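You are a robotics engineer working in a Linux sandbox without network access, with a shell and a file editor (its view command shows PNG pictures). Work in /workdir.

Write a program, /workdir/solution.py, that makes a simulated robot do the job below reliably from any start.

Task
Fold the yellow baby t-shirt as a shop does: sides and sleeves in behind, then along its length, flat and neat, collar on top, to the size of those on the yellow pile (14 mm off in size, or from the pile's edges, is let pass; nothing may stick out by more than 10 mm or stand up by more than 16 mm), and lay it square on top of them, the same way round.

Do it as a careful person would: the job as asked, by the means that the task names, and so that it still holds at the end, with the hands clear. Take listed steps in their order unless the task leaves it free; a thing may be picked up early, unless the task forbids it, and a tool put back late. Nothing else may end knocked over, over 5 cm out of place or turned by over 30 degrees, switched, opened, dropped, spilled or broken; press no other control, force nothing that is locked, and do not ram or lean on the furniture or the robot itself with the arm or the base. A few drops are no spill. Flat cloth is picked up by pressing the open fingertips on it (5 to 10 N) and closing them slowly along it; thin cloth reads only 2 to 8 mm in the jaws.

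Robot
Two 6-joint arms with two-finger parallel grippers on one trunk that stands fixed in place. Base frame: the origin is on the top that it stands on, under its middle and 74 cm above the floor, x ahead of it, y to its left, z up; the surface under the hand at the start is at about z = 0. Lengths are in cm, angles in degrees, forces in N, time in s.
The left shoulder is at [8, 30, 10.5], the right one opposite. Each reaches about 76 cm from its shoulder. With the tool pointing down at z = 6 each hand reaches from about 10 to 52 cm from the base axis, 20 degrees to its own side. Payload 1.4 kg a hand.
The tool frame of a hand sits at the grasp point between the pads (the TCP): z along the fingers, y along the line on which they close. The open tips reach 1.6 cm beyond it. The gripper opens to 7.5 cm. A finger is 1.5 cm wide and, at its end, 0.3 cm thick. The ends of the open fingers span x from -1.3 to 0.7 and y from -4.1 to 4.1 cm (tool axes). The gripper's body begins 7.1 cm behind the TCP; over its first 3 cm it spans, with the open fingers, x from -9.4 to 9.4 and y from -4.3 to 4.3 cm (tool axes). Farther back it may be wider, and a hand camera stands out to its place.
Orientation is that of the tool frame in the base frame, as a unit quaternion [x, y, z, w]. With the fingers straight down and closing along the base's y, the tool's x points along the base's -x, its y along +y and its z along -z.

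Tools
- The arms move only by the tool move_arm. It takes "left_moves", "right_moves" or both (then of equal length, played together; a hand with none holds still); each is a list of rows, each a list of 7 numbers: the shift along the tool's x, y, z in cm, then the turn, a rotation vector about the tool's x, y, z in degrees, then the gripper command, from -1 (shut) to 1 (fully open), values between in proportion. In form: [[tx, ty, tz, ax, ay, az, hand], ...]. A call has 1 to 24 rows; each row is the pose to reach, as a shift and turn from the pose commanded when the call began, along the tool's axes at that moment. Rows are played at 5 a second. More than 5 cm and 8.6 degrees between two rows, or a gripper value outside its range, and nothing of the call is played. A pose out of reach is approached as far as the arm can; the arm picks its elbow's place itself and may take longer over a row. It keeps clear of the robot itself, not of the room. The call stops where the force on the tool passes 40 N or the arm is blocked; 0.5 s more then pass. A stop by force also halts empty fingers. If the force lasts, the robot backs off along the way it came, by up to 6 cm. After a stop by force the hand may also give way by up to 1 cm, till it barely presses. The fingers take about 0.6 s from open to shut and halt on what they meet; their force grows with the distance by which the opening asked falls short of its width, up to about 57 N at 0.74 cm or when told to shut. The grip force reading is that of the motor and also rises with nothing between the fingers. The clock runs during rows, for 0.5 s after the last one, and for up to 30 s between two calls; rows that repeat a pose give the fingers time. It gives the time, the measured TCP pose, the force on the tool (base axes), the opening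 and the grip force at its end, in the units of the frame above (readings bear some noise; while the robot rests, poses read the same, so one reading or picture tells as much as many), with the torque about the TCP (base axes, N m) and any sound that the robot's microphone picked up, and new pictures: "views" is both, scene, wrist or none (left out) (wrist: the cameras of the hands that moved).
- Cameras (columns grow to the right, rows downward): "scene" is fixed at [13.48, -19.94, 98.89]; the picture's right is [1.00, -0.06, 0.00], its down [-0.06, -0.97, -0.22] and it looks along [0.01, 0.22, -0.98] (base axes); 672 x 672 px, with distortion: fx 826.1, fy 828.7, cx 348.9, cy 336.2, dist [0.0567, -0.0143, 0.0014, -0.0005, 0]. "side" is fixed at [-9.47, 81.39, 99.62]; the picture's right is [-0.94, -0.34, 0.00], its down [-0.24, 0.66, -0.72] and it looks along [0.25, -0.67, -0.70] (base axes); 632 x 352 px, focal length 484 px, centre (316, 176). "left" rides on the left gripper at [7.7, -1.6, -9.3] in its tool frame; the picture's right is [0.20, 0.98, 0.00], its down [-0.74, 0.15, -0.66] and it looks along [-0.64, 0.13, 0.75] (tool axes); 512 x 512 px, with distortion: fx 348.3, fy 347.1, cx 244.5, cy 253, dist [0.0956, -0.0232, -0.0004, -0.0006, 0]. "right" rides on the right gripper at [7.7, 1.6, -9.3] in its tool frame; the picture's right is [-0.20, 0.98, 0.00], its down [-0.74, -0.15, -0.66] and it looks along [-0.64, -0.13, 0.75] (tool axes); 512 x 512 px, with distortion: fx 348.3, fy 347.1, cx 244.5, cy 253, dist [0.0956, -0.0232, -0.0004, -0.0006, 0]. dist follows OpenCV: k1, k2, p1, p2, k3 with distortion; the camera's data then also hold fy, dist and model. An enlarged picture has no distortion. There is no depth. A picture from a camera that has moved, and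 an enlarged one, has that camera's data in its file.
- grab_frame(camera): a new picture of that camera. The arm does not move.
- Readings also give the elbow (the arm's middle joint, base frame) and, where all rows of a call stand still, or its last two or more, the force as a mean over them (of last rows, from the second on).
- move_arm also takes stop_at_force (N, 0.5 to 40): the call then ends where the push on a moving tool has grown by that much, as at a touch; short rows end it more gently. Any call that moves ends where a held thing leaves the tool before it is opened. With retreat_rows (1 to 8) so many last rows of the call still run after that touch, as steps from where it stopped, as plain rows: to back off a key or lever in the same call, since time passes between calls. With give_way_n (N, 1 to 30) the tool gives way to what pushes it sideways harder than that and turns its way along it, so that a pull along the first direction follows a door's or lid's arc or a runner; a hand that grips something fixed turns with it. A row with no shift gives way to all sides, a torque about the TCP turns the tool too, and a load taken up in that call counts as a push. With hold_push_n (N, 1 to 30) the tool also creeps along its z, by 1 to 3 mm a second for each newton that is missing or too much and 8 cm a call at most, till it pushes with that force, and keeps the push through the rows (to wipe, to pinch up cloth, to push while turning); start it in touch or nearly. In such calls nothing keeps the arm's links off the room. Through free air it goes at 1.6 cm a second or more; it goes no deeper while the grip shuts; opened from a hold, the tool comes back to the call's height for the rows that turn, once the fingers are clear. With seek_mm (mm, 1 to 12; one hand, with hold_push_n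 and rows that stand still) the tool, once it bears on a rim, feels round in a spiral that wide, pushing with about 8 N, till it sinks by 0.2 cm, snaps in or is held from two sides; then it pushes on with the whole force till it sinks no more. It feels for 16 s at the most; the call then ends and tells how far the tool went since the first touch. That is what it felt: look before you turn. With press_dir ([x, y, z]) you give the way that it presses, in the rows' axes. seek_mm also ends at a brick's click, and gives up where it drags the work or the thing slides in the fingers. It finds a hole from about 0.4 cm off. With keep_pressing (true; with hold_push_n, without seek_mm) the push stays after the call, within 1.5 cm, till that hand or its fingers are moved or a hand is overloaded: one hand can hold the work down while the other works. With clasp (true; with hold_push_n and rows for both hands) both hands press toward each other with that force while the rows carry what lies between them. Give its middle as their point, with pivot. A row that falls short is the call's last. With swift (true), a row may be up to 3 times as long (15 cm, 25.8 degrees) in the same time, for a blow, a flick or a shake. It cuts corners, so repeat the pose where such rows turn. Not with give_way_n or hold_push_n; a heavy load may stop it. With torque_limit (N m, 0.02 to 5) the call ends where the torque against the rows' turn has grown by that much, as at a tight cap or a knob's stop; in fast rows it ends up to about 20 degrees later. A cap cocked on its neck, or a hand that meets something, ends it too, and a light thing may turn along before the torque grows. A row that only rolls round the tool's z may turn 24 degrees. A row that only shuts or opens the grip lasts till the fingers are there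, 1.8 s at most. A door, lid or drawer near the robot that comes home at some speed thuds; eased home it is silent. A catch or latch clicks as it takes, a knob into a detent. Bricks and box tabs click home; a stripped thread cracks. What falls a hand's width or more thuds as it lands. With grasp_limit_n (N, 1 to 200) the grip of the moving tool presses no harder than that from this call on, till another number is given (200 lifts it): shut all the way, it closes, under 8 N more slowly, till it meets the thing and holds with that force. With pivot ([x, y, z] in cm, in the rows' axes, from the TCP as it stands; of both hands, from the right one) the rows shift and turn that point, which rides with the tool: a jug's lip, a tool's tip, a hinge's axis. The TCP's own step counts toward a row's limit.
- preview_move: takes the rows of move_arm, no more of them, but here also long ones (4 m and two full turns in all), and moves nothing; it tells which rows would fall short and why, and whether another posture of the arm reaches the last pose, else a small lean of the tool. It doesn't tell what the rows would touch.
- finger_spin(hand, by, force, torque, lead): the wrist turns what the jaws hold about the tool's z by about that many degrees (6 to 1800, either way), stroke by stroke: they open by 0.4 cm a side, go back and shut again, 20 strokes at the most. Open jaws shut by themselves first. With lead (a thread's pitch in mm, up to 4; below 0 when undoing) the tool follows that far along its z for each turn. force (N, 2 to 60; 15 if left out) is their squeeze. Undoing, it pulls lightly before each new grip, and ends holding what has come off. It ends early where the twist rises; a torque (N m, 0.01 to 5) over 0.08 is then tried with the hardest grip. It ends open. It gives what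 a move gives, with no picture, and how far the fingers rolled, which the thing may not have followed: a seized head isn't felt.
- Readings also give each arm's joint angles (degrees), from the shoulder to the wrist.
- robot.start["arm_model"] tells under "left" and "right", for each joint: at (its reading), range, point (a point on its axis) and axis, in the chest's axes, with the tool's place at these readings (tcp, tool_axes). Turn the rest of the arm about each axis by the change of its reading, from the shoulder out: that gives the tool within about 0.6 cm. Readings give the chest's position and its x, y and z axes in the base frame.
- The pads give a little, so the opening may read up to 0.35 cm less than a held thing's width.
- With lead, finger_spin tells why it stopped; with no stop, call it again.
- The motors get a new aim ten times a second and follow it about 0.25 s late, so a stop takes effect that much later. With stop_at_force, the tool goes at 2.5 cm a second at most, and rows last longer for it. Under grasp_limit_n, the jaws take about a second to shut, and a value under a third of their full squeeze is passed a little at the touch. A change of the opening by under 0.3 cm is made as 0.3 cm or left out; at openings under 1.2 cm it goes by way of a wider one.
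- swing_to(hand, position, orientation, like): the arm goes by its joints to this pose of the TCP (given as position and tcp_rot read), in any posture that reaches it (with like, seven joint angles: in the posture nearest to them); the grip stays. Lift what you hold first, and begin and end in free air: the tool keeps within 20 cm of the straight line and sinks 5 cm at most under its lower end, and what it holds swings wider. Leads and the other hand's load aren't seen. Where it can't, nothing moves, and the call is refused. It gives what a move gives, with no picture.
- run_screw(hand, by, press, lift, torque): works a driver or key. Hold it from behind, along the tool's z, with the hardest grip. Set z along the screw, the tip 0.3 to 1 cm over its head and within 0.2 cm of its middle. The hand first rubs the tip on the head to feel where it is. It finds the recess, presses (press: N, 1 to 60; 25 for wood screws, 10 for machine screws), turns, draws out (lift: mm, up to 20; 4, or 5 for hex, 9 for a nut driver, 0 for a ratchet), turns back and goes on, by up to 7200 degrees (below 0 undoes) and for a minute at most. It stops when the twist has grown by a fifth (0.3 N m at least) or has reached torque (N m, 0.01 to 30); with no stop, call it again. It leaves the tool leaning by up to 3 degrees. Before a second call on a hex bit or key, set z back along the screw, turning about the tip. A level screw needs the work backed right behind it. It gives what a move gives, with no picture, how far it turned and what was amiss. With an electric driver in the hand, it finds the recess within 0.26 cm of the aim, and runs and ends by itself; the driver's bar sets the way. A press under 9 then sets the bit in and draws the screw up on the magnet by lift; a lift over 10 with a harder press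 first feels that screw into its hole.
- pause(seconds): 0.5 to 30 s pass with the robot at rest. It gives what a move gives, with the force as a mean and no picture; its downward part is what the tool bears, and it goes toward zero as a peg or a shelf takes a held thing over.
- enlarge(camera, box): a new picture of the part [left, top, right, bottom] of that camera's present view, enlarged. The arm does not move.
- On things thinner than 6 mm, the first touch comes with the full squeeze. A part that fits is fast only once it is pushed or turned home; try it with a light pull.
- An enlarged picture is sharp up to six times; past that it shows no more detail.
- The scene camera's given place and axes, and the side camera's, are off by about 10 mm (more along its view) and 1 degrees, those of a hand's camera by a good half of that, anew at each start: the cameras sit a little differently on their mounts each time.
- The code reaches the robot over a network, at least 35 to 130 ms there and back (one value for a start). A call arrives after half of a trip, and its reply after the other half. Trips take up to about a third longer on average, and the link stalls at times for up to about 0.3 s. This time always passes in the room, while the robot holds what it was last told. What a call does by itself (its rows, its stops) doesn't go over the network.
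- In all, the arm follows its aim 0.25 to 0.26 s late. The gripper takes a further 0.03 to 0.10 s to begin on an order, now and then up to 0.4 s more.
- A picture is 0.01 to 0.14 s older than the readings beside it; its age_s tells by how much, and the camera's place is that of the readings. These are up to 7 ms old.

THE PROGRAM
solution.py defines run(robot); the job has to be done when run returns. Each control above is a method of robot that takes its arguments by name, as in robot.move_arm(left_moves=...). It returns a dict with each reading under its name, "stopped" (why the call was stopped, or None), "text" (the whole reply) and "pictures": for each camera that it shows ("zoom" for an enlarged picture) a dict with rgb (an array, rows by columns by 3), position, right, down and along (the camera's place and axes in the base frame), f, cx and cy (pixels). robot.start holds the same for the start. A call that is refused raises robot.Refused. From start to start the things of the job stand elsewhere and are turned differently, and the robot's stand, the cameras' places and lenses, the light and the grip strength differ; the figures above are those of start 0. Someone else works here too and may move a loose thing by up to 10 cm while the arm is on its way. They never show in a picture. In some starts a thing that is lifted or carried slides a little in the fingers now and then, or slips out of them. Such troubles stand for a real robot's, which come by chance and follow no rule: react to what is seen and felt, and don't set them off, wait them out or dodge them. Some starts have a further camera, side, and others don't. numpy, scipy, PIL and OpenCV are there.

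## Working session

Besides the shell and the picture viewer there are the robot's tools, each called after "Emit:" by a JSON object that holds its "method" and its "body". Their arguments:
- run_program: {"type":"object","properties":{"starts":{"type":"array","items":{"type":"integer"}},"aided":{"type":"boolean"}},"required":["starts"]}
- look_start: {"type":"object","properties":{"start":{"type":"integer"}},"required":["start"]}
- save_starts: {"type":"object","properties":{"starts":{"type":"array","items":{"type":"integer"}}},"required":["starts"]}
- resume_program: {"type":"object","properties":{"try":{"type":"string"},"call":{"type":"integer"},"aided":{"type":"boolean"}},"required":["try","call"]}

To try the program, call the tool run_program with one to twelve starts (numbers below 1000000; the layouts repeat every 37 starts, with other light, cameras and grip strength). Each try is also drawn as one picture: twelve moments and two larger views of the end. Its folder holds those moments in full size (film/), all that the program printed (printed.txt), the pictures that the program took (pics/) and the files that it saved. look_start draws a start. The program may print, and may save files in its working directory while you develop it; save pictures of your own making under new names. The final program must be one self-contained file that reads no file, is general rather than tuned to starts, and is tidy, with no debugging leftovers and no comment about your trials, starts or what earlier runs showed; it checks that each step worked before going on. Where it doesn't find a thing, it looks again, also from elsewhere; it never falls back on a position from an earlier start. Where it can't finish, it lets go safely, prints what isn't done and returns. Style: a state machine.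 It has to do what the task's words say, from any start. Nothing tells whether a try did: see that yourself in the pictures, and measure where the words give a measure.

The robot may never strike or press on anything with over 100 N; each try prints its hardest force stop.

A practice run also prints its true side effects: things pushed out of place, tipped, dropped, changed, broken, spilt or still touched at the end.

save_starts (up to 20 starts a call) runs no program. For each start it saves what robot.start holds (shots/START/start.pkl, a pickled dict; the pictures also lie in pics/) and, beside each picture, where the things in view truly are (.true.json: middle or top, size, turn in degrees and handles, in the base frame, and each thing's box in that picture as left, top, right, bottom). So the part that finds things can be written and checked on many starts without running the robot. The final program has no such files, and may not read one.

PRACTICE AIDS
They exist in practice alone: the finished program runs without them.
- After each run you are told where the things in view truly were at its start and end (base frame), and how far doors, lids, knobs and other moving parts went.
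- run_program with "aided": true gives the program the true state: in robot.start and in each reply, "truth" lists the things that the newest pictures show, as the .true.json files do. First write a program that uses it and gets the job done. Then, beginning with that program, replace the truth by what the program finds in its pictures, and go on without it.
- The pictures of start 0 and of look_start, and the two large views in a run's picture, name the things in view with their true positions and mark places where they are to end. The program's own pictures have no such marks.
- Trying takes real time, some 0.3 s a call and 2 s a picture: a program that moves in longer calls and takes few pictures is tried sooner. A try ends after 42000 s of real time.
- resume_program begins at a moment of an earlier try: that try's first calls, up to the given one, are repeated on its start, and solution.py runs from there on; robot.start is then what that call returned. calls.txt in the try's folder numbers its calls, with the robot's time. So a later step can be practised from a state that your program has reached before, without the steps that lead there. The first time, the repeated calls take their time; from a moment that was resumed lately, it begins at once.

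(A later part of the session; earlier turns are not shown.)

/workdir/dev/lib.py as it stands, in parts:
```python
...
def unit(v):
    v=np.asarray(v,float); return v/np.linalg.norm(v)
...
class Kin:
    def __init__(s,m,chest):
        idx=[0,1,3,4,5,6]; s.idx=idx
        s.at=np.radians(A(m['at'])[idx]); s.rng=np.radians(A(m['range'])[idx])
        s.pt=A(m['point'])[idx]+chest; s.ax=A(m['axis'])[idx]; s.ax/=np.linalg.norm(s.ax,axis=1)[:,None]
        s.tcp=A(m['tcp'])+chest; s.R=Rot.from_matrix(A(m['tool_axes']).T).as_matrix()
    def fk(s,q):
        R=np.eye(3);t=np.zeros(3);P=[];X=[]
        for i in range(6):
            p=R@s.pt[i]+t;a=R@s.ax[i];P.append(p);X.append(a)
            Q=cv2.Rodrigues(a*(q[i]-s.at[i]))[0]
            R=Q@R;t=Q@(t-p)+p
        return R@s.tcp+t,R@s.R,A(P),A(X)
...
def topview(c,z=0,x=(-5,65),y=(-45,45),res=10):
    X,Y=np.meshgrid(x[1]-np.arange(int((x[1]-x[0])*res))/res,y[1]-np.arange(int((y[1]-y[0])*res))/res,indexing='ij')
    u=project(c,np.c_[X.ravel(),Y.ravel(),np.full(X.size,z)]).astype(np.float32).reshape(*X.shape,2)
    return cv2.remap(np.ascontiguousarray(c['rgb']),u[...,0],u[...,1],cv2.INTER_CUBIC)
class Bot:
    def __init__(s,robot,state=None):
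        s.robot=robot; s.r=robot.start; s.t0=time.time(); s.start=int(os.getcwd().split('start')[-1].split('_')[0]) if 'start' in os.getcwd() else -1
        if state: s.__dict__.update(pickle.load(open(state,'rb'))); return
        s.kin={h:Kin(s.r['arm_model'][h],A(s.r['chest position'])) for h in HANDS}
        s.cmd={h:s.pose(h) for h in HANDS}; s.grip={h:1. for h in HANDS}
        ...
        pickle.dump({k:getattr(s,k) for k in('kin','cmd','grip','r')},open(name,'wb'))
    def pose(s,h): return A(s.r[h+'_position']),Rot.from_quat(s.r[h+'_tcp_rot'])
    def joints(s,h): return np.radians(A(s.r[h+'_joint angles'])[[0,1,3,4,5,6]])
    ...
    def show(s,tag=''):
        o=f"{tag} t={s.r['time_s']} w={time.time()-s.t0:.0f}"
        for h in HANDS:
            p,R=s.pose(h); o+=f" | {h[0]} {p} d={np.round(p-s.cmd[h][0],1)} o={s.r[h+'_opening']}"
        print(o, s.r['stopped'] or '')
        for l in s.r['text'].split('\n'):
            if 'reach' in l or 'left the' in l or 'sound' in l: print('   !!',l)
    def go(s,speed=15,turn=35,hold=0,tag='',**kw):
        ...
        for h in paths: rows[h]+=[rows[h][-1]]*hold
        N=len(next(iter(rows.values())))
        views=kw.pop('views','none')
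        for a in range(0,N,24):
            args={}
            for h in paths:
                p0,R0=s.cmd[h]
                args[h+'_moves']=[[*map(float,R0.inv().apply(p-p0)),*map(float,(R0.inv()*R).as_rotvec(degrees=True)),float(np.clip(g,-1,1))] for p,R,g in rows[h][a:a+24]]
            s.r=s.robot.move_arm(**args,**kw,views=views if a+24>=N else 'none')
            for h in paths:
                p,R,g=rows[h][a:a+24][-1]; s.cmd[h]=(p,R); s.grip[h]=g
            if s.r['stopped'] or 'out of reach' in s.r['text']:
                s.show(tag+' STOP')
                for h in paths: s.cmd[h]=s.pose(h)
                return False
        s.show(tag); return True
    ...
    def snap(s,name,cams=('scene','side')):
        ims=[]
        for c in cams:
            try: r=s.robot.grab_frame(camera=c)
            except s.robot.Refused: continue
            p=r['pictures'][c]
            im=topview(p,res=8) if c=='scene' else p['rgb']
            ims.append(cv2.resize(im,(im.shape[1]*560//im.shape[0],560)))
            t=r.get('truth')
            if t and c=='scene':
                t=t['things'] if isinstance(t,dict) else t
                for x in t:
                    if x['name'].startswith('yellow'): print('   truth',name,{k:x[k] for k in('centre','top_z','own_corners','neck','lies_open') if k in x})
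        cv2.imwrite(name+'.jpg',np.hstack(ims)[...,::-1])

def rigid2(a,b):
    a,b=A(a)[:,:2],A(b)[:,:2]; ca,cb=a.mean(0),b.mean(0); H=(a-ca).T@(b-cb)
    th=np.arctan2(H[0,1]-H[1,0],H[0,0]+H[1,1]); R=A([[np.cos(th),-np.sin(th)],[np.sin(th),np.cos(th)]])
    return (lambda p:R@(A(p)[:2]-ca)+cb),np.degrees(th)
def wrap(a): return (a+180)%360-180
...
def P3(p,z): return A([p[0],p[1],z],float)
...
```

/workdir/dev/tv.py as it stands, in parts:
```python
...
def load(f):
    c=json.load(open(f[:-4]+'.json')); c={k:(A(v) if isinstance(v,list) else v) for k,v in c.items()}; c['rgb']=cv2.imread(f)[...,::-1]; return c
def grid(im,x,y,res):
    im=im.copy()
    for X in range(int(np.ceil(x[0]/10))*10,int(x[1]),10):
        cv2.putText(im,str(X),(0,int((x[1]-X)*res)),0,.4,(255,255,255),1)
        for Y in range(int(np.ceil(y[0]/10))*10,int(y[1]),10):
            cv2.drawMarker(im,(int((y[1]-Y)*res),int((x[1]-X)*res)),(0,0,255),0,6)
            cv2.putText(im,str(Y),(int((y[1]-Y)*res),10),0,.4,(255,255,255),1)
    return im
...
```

View /workdir/tmp/a.jpg

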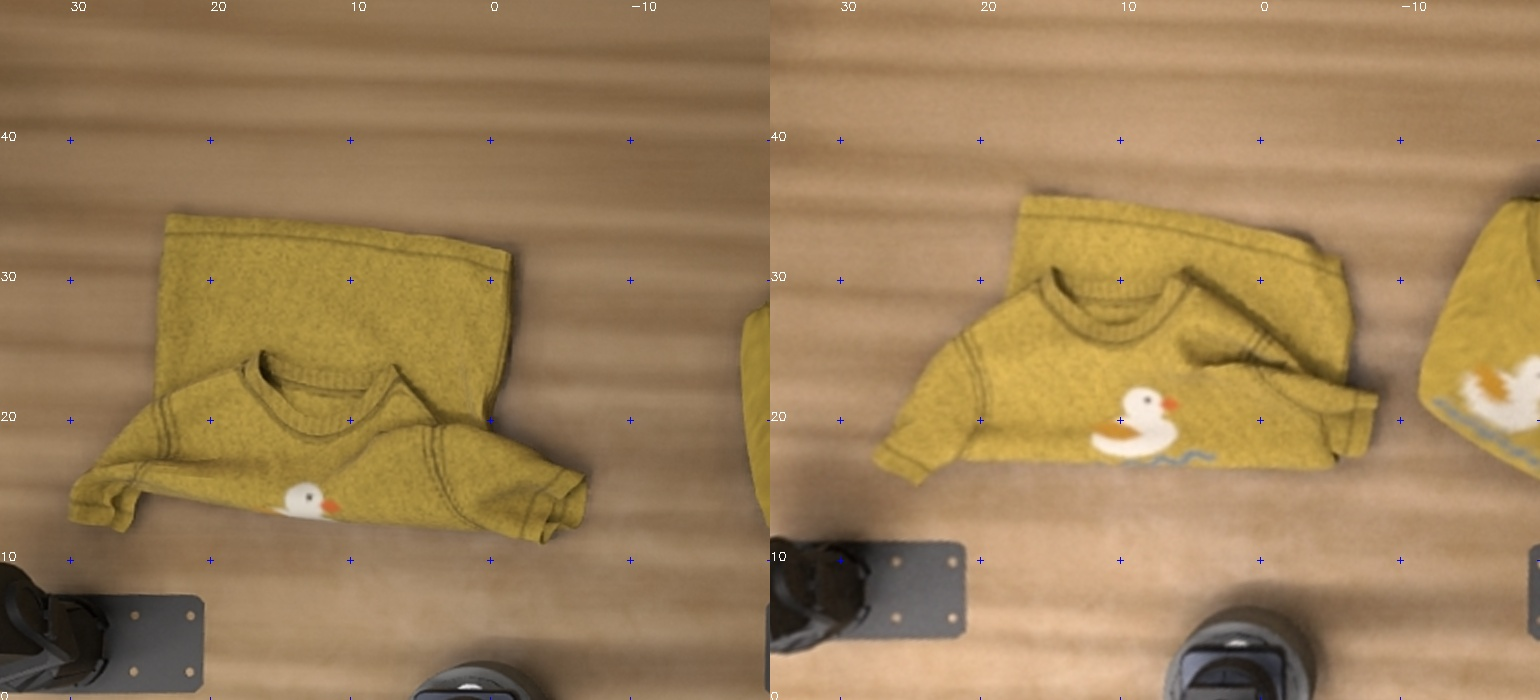

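```bash
cd /workdir; cat > dev/mot.py <<'E'
import numpy as np, cv2, time, pickle, os
from scipy.spatial.transform import Rotation as Rot
from scipy.ndimage import maximum_filter1d, uniform_filter1d
from lib import project, topview, rigid2, wrap, P3, unit
A=np.array
HANDS=('left','right'); SIDE={'left':1,'right':-1}; OTHER={'left':'right','right':'left'}
DOWN=Rot.from_quat([0,1,0,0])
def heading(a): a=np.radians(a); return np.stack([np.cos(a),np.sin(a)],-1)
def bearing(v): v=np.asarray(v); return np.degrees(np.arctan2(v[...,1],v[...,0]))
def rotation(yaw,tilt):
    yaw=np.atleast_1d(yaw); tilt=np.radians(np.atleast_2d(tilt)); z=np.zeros(len(yaw))
    return Rot.from_rotvec(np.c_[tilt[:,1],-tilt[:,0],z])*Rot.from_rotvec(np.c_[z,z,np.radians(yaw)])*DOWN
def yaw_tilt(rot):
    z=rot.apply([0,0,1]); tilt=np.degrees(np.arccos(np.clip(-z[2],-1,1)))*z[:2]/max(np.hypot(*z[:2]),1e-9)
    x=(rotation(0,tilt)[0]*DOWN.inv()).inv()*rot
    return float(bearing(-x.apply([1,0,0]))),tilt
class Arm:
    def __init__(s,m,chest):
        pt=A(m['point'])+chest; ax=A(m['axis']); at=A(m['at']); s.range=A(m['range'])[[0,1,3,4,5,6]]; s.at=at[[0,1,3,4,5,6]]
        R=A(m['tool_axes']).T; tcp=A(m['tcp'])+chest
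        w=pt[6]+ax[6]*((pt[5]-pt[6])@ax[6])
        s.base=pt[0][:2]; s.wrist=R.T@(w-tcp); s.wrist[1]=0
        flat=lambda p:A([np.hypot(*(p[:2]-s.base)),p[2]])
        s.shoulder=flat(pt[1]); s.links=[np.linalg.norm(flat(a)-flat(b)) for a,b in((pt[1],pt[3]),(pt[3],pt[4]),(pt[4],w))]
        s.sign=A([ax[0][2],1,1,1,ax[5][0],ax[6][2]]).round(); s.zero=np.zeros(6)
        s.zero=s.at-s.solve(tcp[None],R[None])[0][0]
    def solve(s,pos,R):
        w=pos+R@s.wrist; d=w[:,:2]-s.base; r=np.hypot(*d.T); u=d/r[:,None]; n=np.c_[-u[:,1],u[:,0],0*r]
        z=R[:,:,2]; side=(z*n).sum(1); pitch=np.arctan2(z[:,2],(z[:,:2]*u).sum(1)); pitch=np.where(pitch>np.pi/2,pitch-2*np.pi,pitch)
        l1,l2,l3=s.links
        a=np.c_[r-l3*np.cos(pitch),w[:,2]-l3*np.sin(pitch)]; v=a-s.shoulder; D=np.hypot(*v.T)
        c=(D*D-l1*l1-l2*l2)/(2*l1*l2); bend=np.arccos(np.clip(c,-1,1))
        up=np.arctan2(v[:,1],v[:,0])+np.arctan2(l2*np.sin(bend),l1+l2*np.cos(bend))
        k=np.c_[-np.sin(pitch)[:,None]*u,np.cos(pitch)]
        roll=np.arctan2(-(R[:,:,1]*k).sum(1),-(R[:,:,0]*k).sum(1))
        q=np.degrees(np.c_[np.arctan2(u[:,1],u[:,0]),-up,bend,up-bend-pitch,np.arcsin(np.clip(side,-1,1)),roll])*s.sign+s.zero
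        margin=np.minimum(q-s.range[:,0],s.range[:,1]-q); margin[np.abs(c)>.985]=-99
        lift=lambda p:np.c_[s.base+p[:,:1]*u,p[:,1]]
        e=s.shoulder+l1*np.c_[np.cos(up),np.sin(up)]
        return q,margin,(lift(e),lift(a),w,k)
    def radial(s,p): return bearing(np.asarray(p)[...,:2]-s.base)
    def lean_needed(s,pos,yaw,tilt,margin=4):
        out=np.full(len(pos),np.nan); todo=np.arange(len(pos))
        w=pos+rotation(yaw,tilt).apply(s.wrist); u=heading(s.radial((pos+w)/2))
        for L in range(0,100,2):
            m=s.solve(pos[todo],rotation(yaw[todo],tilt[todo]+L*u[todo]).as_matrix())[1][:,:5].min(1)
            out[todo[m>margin]]=L; todo=todo[m<=margin]
            if not len(todo): break
        return out,u
class W:
    """waypoint; None keeps"""
    def __init__(s,pos=None,yaw=None,tilt=None,grip=None,by=None): s.pos,s.yaw,s.tilt,s.grip,s.by=pos,yaw,tilt,grip,by
class Bot:
    def __init__(s,robot,state=None):
        s.robot=robot; s.r=robot.start; s.t0=time.time(); s.start=int(os.getcwd().split('start')[-1].split('_')[0]); s.f=open('log.txt','w',buffering=1); s.calls=0; s.mem={}
        if state: s.__dict__.update(pickle.load(open(state,'rb'))); return
        s.arm={h:Arm(s.r['arm_model'][h],A(s.r['chest position'])) for h in HANDS}
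        s.cmd={};s.aim={}
        for h in HANDS: s.sync(h,1.)
        s.truth=s.r.get('truth')
    def log(s,*a): print(*a,file=s.f)
    def call(s,name,**kw):
        r=getattr(s.robot,name)(**kw); s.calls+=1
        if 'left_position' in r: s.r=r
        if r.get('truth'): s.truth=r['truth']
        return r
    def save(s,name='state'):
        s.log('SAVE',name,s.calls); pickle.dump({k:getattr(s,k) for k in('arm','cmd','aim','r','calls','truth','mem')},open(name+'.pkl','wb'))
    def sync(s,h,grip):
        s.cmd[h]=s.pose(h); y,t=yaw_tilt(s.cmd[h][1]); s.aim[h]=np.r_[s.cmd[h][0],s.unwrap(h,y,s.cmd[h][0]),t,grip]
    def unwrap(s,h,yaw,p): r=s.arm[h].radial(p); return r+wrap(yaw-r)
    def near(s,h,close,p,bias=0):
        r=s.arm[h].radial(p)+bias; return r+(close+90-r+90)%180-90
    def pose(s,h): return A(s.r[h+'_position']),Rot.from_quat(s.r[h+'_tcp_rot'])
    def things(s): return s.truth['things'] if isinstance(s.truth,dict) else s.truth
    def shirt(s): return next((x for x in s.things() if x['name'].startswith('yellow')),None)
    def show(s,tag=''):
        o=f"{tag} #{s.calls} t={s.r['time_s']} w={time.time()-s.t0:.0f}"
        for h in HANDS:
            p,R=s.pose(h); o+=f" | {h[0]} {np.round(p,1)} d={np.round(p-s.cmd[h][0],1)} o={s.r[h+'_opening']}"
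        s.log(o, s.r['stopped'] or '')
        for l in s.r['text'].split('\n'):
            if 'reach' in l or 'left the' in l or 'sound' in l: s.log('   !!',l); print('!!',tag,l[:5],l[l.find('('):][:90])
    def rows(s,paths,speed,turn,gstep):
        cur={h:s.aim[h] for h in paths}; S={h:[cur[h][None]] for h in paths}
        for i in range(max(map(len,paths.values()))):
            nxt={}
            for h,p in paths.items():
                v=cur[h].copy()
                if i<len(p):
                    w=p[i]
                    if w.pos is not None: v[:3]=w.pos
                    if w.by is not None: v[:3]+=w.by
                    if w.yaw is not None: v[3]=s.unwrap(h,w.yaw,v[:3])
                    if w.tilt is not None: v[4:6]=w.tilt
                    if w.grip is not None: v[6]=w.grip
                nxt[h]=v
            n=int(max(max(np.linalg.norm((nxt[h]-cur[h])[:3])/.5,np.linalg.norm((nxt[h]-cur[h])[3:6]),abs((nxt[h]-cur[h])[6])*8,1) for h in paths))+1
            for h in paths: S[h].append(np.linspace(cur[h],nxt[h],n+1)[1:])
            cur=nxt
        ends=np.cumsum([len(x) for x in S[h]])-1
        S={h:np.vstack(S[h]) for h in paths}; R={}; cost=0
        for h,v in S.items():
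            L,u=s.arm[h].lean_needed(v[:,:3],v[:,3],v[:,4:6])
            if np.isnan(L).any(): s.log('UNREACHABLE',h,v[np.isnan(L)][0].round(1)); L=np.nan_to_num(L,nan=np.nanmax(np.r_[L,0]))
            L=np.maximum(L,uniform_filter1d(L,7,mode='nearest'))
            r=rotation(v[:,3],v[:,4:6]+L[:,None]*u)
            off=(s.cmd[h][1]*r[0].inv()).as_rotvec()
            R[h]=Rot.from_rotvec(np.clip(1-np.arange(len(v))/min(12,len(v)-1),0,1)[:,None]*off)*r
            cost=np.maximum.reduce([cost+0*L[1:],np.linalg.norm(np.diff(v[:,:3],axis=0),axis=1)/(speed/5),np.degrees((R[h][1:]*R[h][:-1].inv()).magnitude())/(turn/5),np.abs(np.diff(v[:,6]))/gstep])
        T=np.r_[0,np.cumsum(cost+1e-6)]; at=np.concatenate([np.linspace(T[a],T[b],int(np.ceil(T[b]-T[a]-1e-3))+1 if T[b]-T[a]>1e-3 else 2)[1:] for a,b in zip(ends[:-1],ends[1:])])
        f=np.interp(at,T,np.arange(len(T))); i=np.minimum(f.astype(int),len(T)-2); f=(f-i)[:,None]
        out={}
        for h,v in S.items():
            V=v[i]*(1-f)+v[i+1]*f; Q=Rot.from_rotvec((R[h][i+1]*R[h][i].inv()).as_rotvec()*f)*R[h][i]
            out[h]=[(V[k],Q[k]) for k in range(len(V))]
        return out
    def go(s,paths,speed=24,turn=42,gstep=2,hold=0,tag='',views='none',**kw):
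        paths={h:(p if isinstance(p,list) else [p]) for h,p in paths.items()}
        rows=s.rows(paths,speed,turn,gstep)
        for h in paths: rows[h]+=[rows[h][-1]]*hold
        N=len(rows[h])
        for a in range(0,N,24):
            args={}
            for h in paths:
                p0,R0=s.cmd[h]
                args[h+'_moves']=[[*map(float,R0.inv().apply(v[:3]-p0)),*map(float,(R0.inv()*R).as_rotvec(degrees=True)),float(np.clip(v[6],-1,1))] for v,R in rows[h][a:a+24]]
            s.call('move_arm',**args,**kw,views=views if a+24>=N else 'none')
            for h in paths:
                v,R=rows[h][a:a+24][-1]; s.cmd[h]=(v[:3].copy(),R); s.aim[h]=v.copy()
            if s.r['stopped'] or 'out of reach' in s.r['text']:
                s.show(tag+' STOP'); print('STOP',tag,s.r['stopped'])
                for h in paths: s.sync(h,s.aim[h][6])
                return False
        s.show(tag); return True
    def snap(s,name,cams=('scene',)):
        ims=[]
        for c in cams:
            try: r=s.call('grab_frame',camera=c)
            except s.robot.Refused: continue
            p=r['pictures'][c]
            im=topview(p,x=(0,56),y=(-35,35),res=10) if c=='scene' else p['rgb']
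            ims.append(cv2.resize(im,(im.shape[1]*560//im.shape[0],560)))
            x=s.shirt() if s.truth else None
            if x and c=='scene': s.log('   truth',name,{k:x[k] for k in('centre','top_z','own_corners','neck','lies_open') if k in x})
        cv2.imwrite(name+'.jpg',np.hstack(ims)[...,::-1])
def opening(cm): return cm/3.75-1
E
cat > tmp/k.py <<'E'
import sys;sys.path.insert(0,'dev')
from mot import *
import lib
d=pickle.load(open('shots/0/start.pkl','rb'))
rng=np.random.default_rng(0)
for h in HANDS:
    k=lib.Kin(d['arm_model'][h],A(d['chest position'])); a=Arm(d['arm_model'][h],A(d['chest position']))
    print(a.sign,a.zero.round(1),a.wrist,a.links,a.shoulder)
    for i in range(3):
        q=k.at+rng.uniform(-.6,.6,6); p,R,_,_=k.fk(q)
        print((a.solve(p[None],R[None])[0][0]-np.degrees(q)).round(2))
print(yaw_tilt(rotation(40,[10,20])[0]))
E
python3 tmp/k.py
cat > dev/grid.py <<'E'
import sys,cv2,numpy as np,glob
# grid.py RUN name1 name2 ... : one tile per start and name
import os
runs=sorted(glob.glob(f'/workdir/runs/{sys.argv[1]}*'),key=lambda r:int(r.split('start')[-1].split('_')[0])); names=sys.argv[2:]
T=[]
for r in runs:
    for n in names:
        f=f'{r}/{n}.jpg'
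        im=cv2.imread(f) if os.path.exists(f) else np.zeros((560,700,3),np.uint8)
        cv2.putText(im,r.split('start')[-1]+n,(5,35),0,1.2,(0,0,255),3); T.append(im)
H=max(i.shape[0] for i in T);Wd=max(i.shape[1] for i in T)
T=[np.pad(i,((0,H-i.shape[0]),(0,Wd-i.shape[1]),(0,0))) for i in T]
best=min([c for c in range(1,len(T)+1) if c%len(names)==0 or len(runs)==1],key=lambda c:max(c*Wd/1.3,-(-len(T)//c)*H))
T+=[0*T[0]]*(-len(T)%best)
im=np.vstack([np.hstack(T[i:i+best]) for i in range(0,len(T),best)])
s=min(1,float(os.environ.get('W',1500))/im.shape[1],float(os.environ.get('W',1500))*.8/im.shape[0]); cv2.imwrite('/workdir/tmp/a.jpg',cv2.resize(im,None,fx=s,fy=s,interpolation=cv2.INTER_AREA))
E
```

```text
[-1.  1.  1.  1.  1.  1.] [  0.   90.   13.7 -13.8  90.   -0. ] [ -4.400169     0.         -16.63015899] [np.float64(26.405342351708434), np.float64(25.221279321308206), np.float64(7.392985660862445)] [ 2.0001 10.49  ]
[ 0.   -0.01  0.03 -0.02 -0.    0.  ]
[ 0.    0.01 -0.02  0.01  0.    0.  ]
[-0. -0. -0.  0. -0. -0.]
[ 1.  1.  1.  1. -1. -1.] [ -0.   90.   13.8 -13.8  90.    0. ] [ -4.39892741   0.         -16.62453644] [np.float64(26.399360851993038), np.float64(25.225647268539635), np.float64(7.403766316573847)] [ 2.0001 10.49  ]
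[-0.    0.01 -0.02  0.01  0.    0.  ]
[ 0.  0.  0. -0. -0.  0.]
[ 0. -0.  0.  0.  0.  0.]
(40.00000000000001, array([10., 20.]))
```

```bash
cd /workdir; cat > dev/steps.py <<'E'
from mot import *
REF=[[21.0, 5.8, 0.2], [18.4, 2.6, 0.2], [28.9, -4.2, 0.2], [13.4, -1.0, 1.2],[16.7, 9.4, 0.3]]
def setup(b):
    sh=b.shirt(); T,th=rigid2(REF,sh['own_corners']+[sh['neck']])
    pile=max([x for x in b.things() if x['name'].startswith('folded')],key=lambda x:x['centre'][2])
    d=1 if abs(th)>90 else -1
    py=pile['centre'][1]
    b.mem.update(d=d,pile=pile,yc=min(0,py-33) if d>0 else max(0,py+33),xh=11 if d>0 else 46)
    return T,th
def pinch(b,G,op=3.7,z=1.0,tilt=None,tag='pinch'):
    """G: hand -> (xy, closing direction)"""
    tl=lambda h:(tilt or {}).get(h,[0,0])
    b.go({h:[W(P3(p,10),b.near(h,c,p),tl(h),opening(op)),W(P3(p,4))] for h,(p,c) in G.items()},tag=tag+' above')
    b.go({h:[W(P3(p,z))] for h,(p,c) in G.items()},speed=8,tag=tag+' down')
    b.go({h:W(grip=-1) for h in G},tag=tag+' close')
def park(b,up=7):
    b.go({h:[W(by=[0,0,up]),W([26,SIDE[h]*42,16],SIDE[h]*20,[0,0])] for h in HANDS},tag='park')
def pair(b,x,w,z,**kw): return {h:W([x,b.mem['yc']+SIDE[h]*w/2,z],**{k:(v[h] if isinstance(v,dict) else v) for k,v in kw.items()}) for h in HANDS}
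def seq(*L): return {h:[p[h] for p in L] for h in L[0]}
def pass1(b):
    T,th=setup(b); d,xh=b.mem['d'],b.mem['xh']
    h0,h1=('left','right') if d>0 else ('right','left')
    G={h0:(T((32.0,-3.6)),40+th),h1:(T((11.6,-0.7)),th)}
    pinch(b,G,tilt={h:heading(b.arm[h].radial(G[h][0]))*(15 if G[h][0][0]<12 else 0) for h in G})
    yaw={h:-SIDE[h]*80 for h in HANDS}
    b.go(seq({h:W(by=[0,0,9]) for h in HANDS},pair(b,26,31,27,yaw=yaw,tilt=[0,0]),pair(b,xh-d*1,36,26),pair(b,xh+d*5,36,14),pair(b,xh+d*21,36,3.2)),tag='lay')
    b.go({h:W(grip=0) for h in HANDS},tag='open'); park(b)
E
cat > solution.py <<'E'
import sys; sys.path.insert(0,'/workdir/dev')
from steps import *
def run(robot):
    b=Bot(robot); pass1(b); b.snap('a'); b.save('s1')
    d,xh=b.mem['d'],b.mem['xh']; sh=b.shirt(); C=A(sh['own_corners'])[:,:2]; neck=A(sh['neck'][:2])
    hem=sorted(C[:2],key=lambda p:-p[1]); lat=unit(hem[0]-hem[1]); up=A([lat[1],-lat[0]])*d
    if b.start in (0,2,16,3,10,13):
        G={h:(hem[i]+up*1.6-SIDE[h]*lat*1.0,bearing(lat)) for i,h in enumerate(HANDS)}
        pinch(b,G)
        yaw={h:0 for h in HANDS}
        xt=xh+d*33
        b.go(seq({h:W(by=[d*3,0,9]) for h in HANDS},pair(b,xh+d*22,24,30,yaw=yaw),pair(b,xt,24,36),pair(b,xt-d*6,24,24),pair(b,xh,24,3.2)),tag='lay')
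    else:
        G={h:(neck+up*5.0+SIDE[h]*lat*14.2,bearing(-up+SIDE[h]*lat)) for i,h in enumerate(HANDS)}
        pinch(b,G)
        b.go(seq({h:W(by=[d*1,0,6]) for h in HANDS},pair(b,xh+d*24,28,18),pair(b,xh+d*30,28,3.2)),tag='lay')
    b.go({h:W(grip=0) for h in HANDS},tag='open'); park(b); b.snap('b'); b.save('s2')
E
```

```text
(no output)
```

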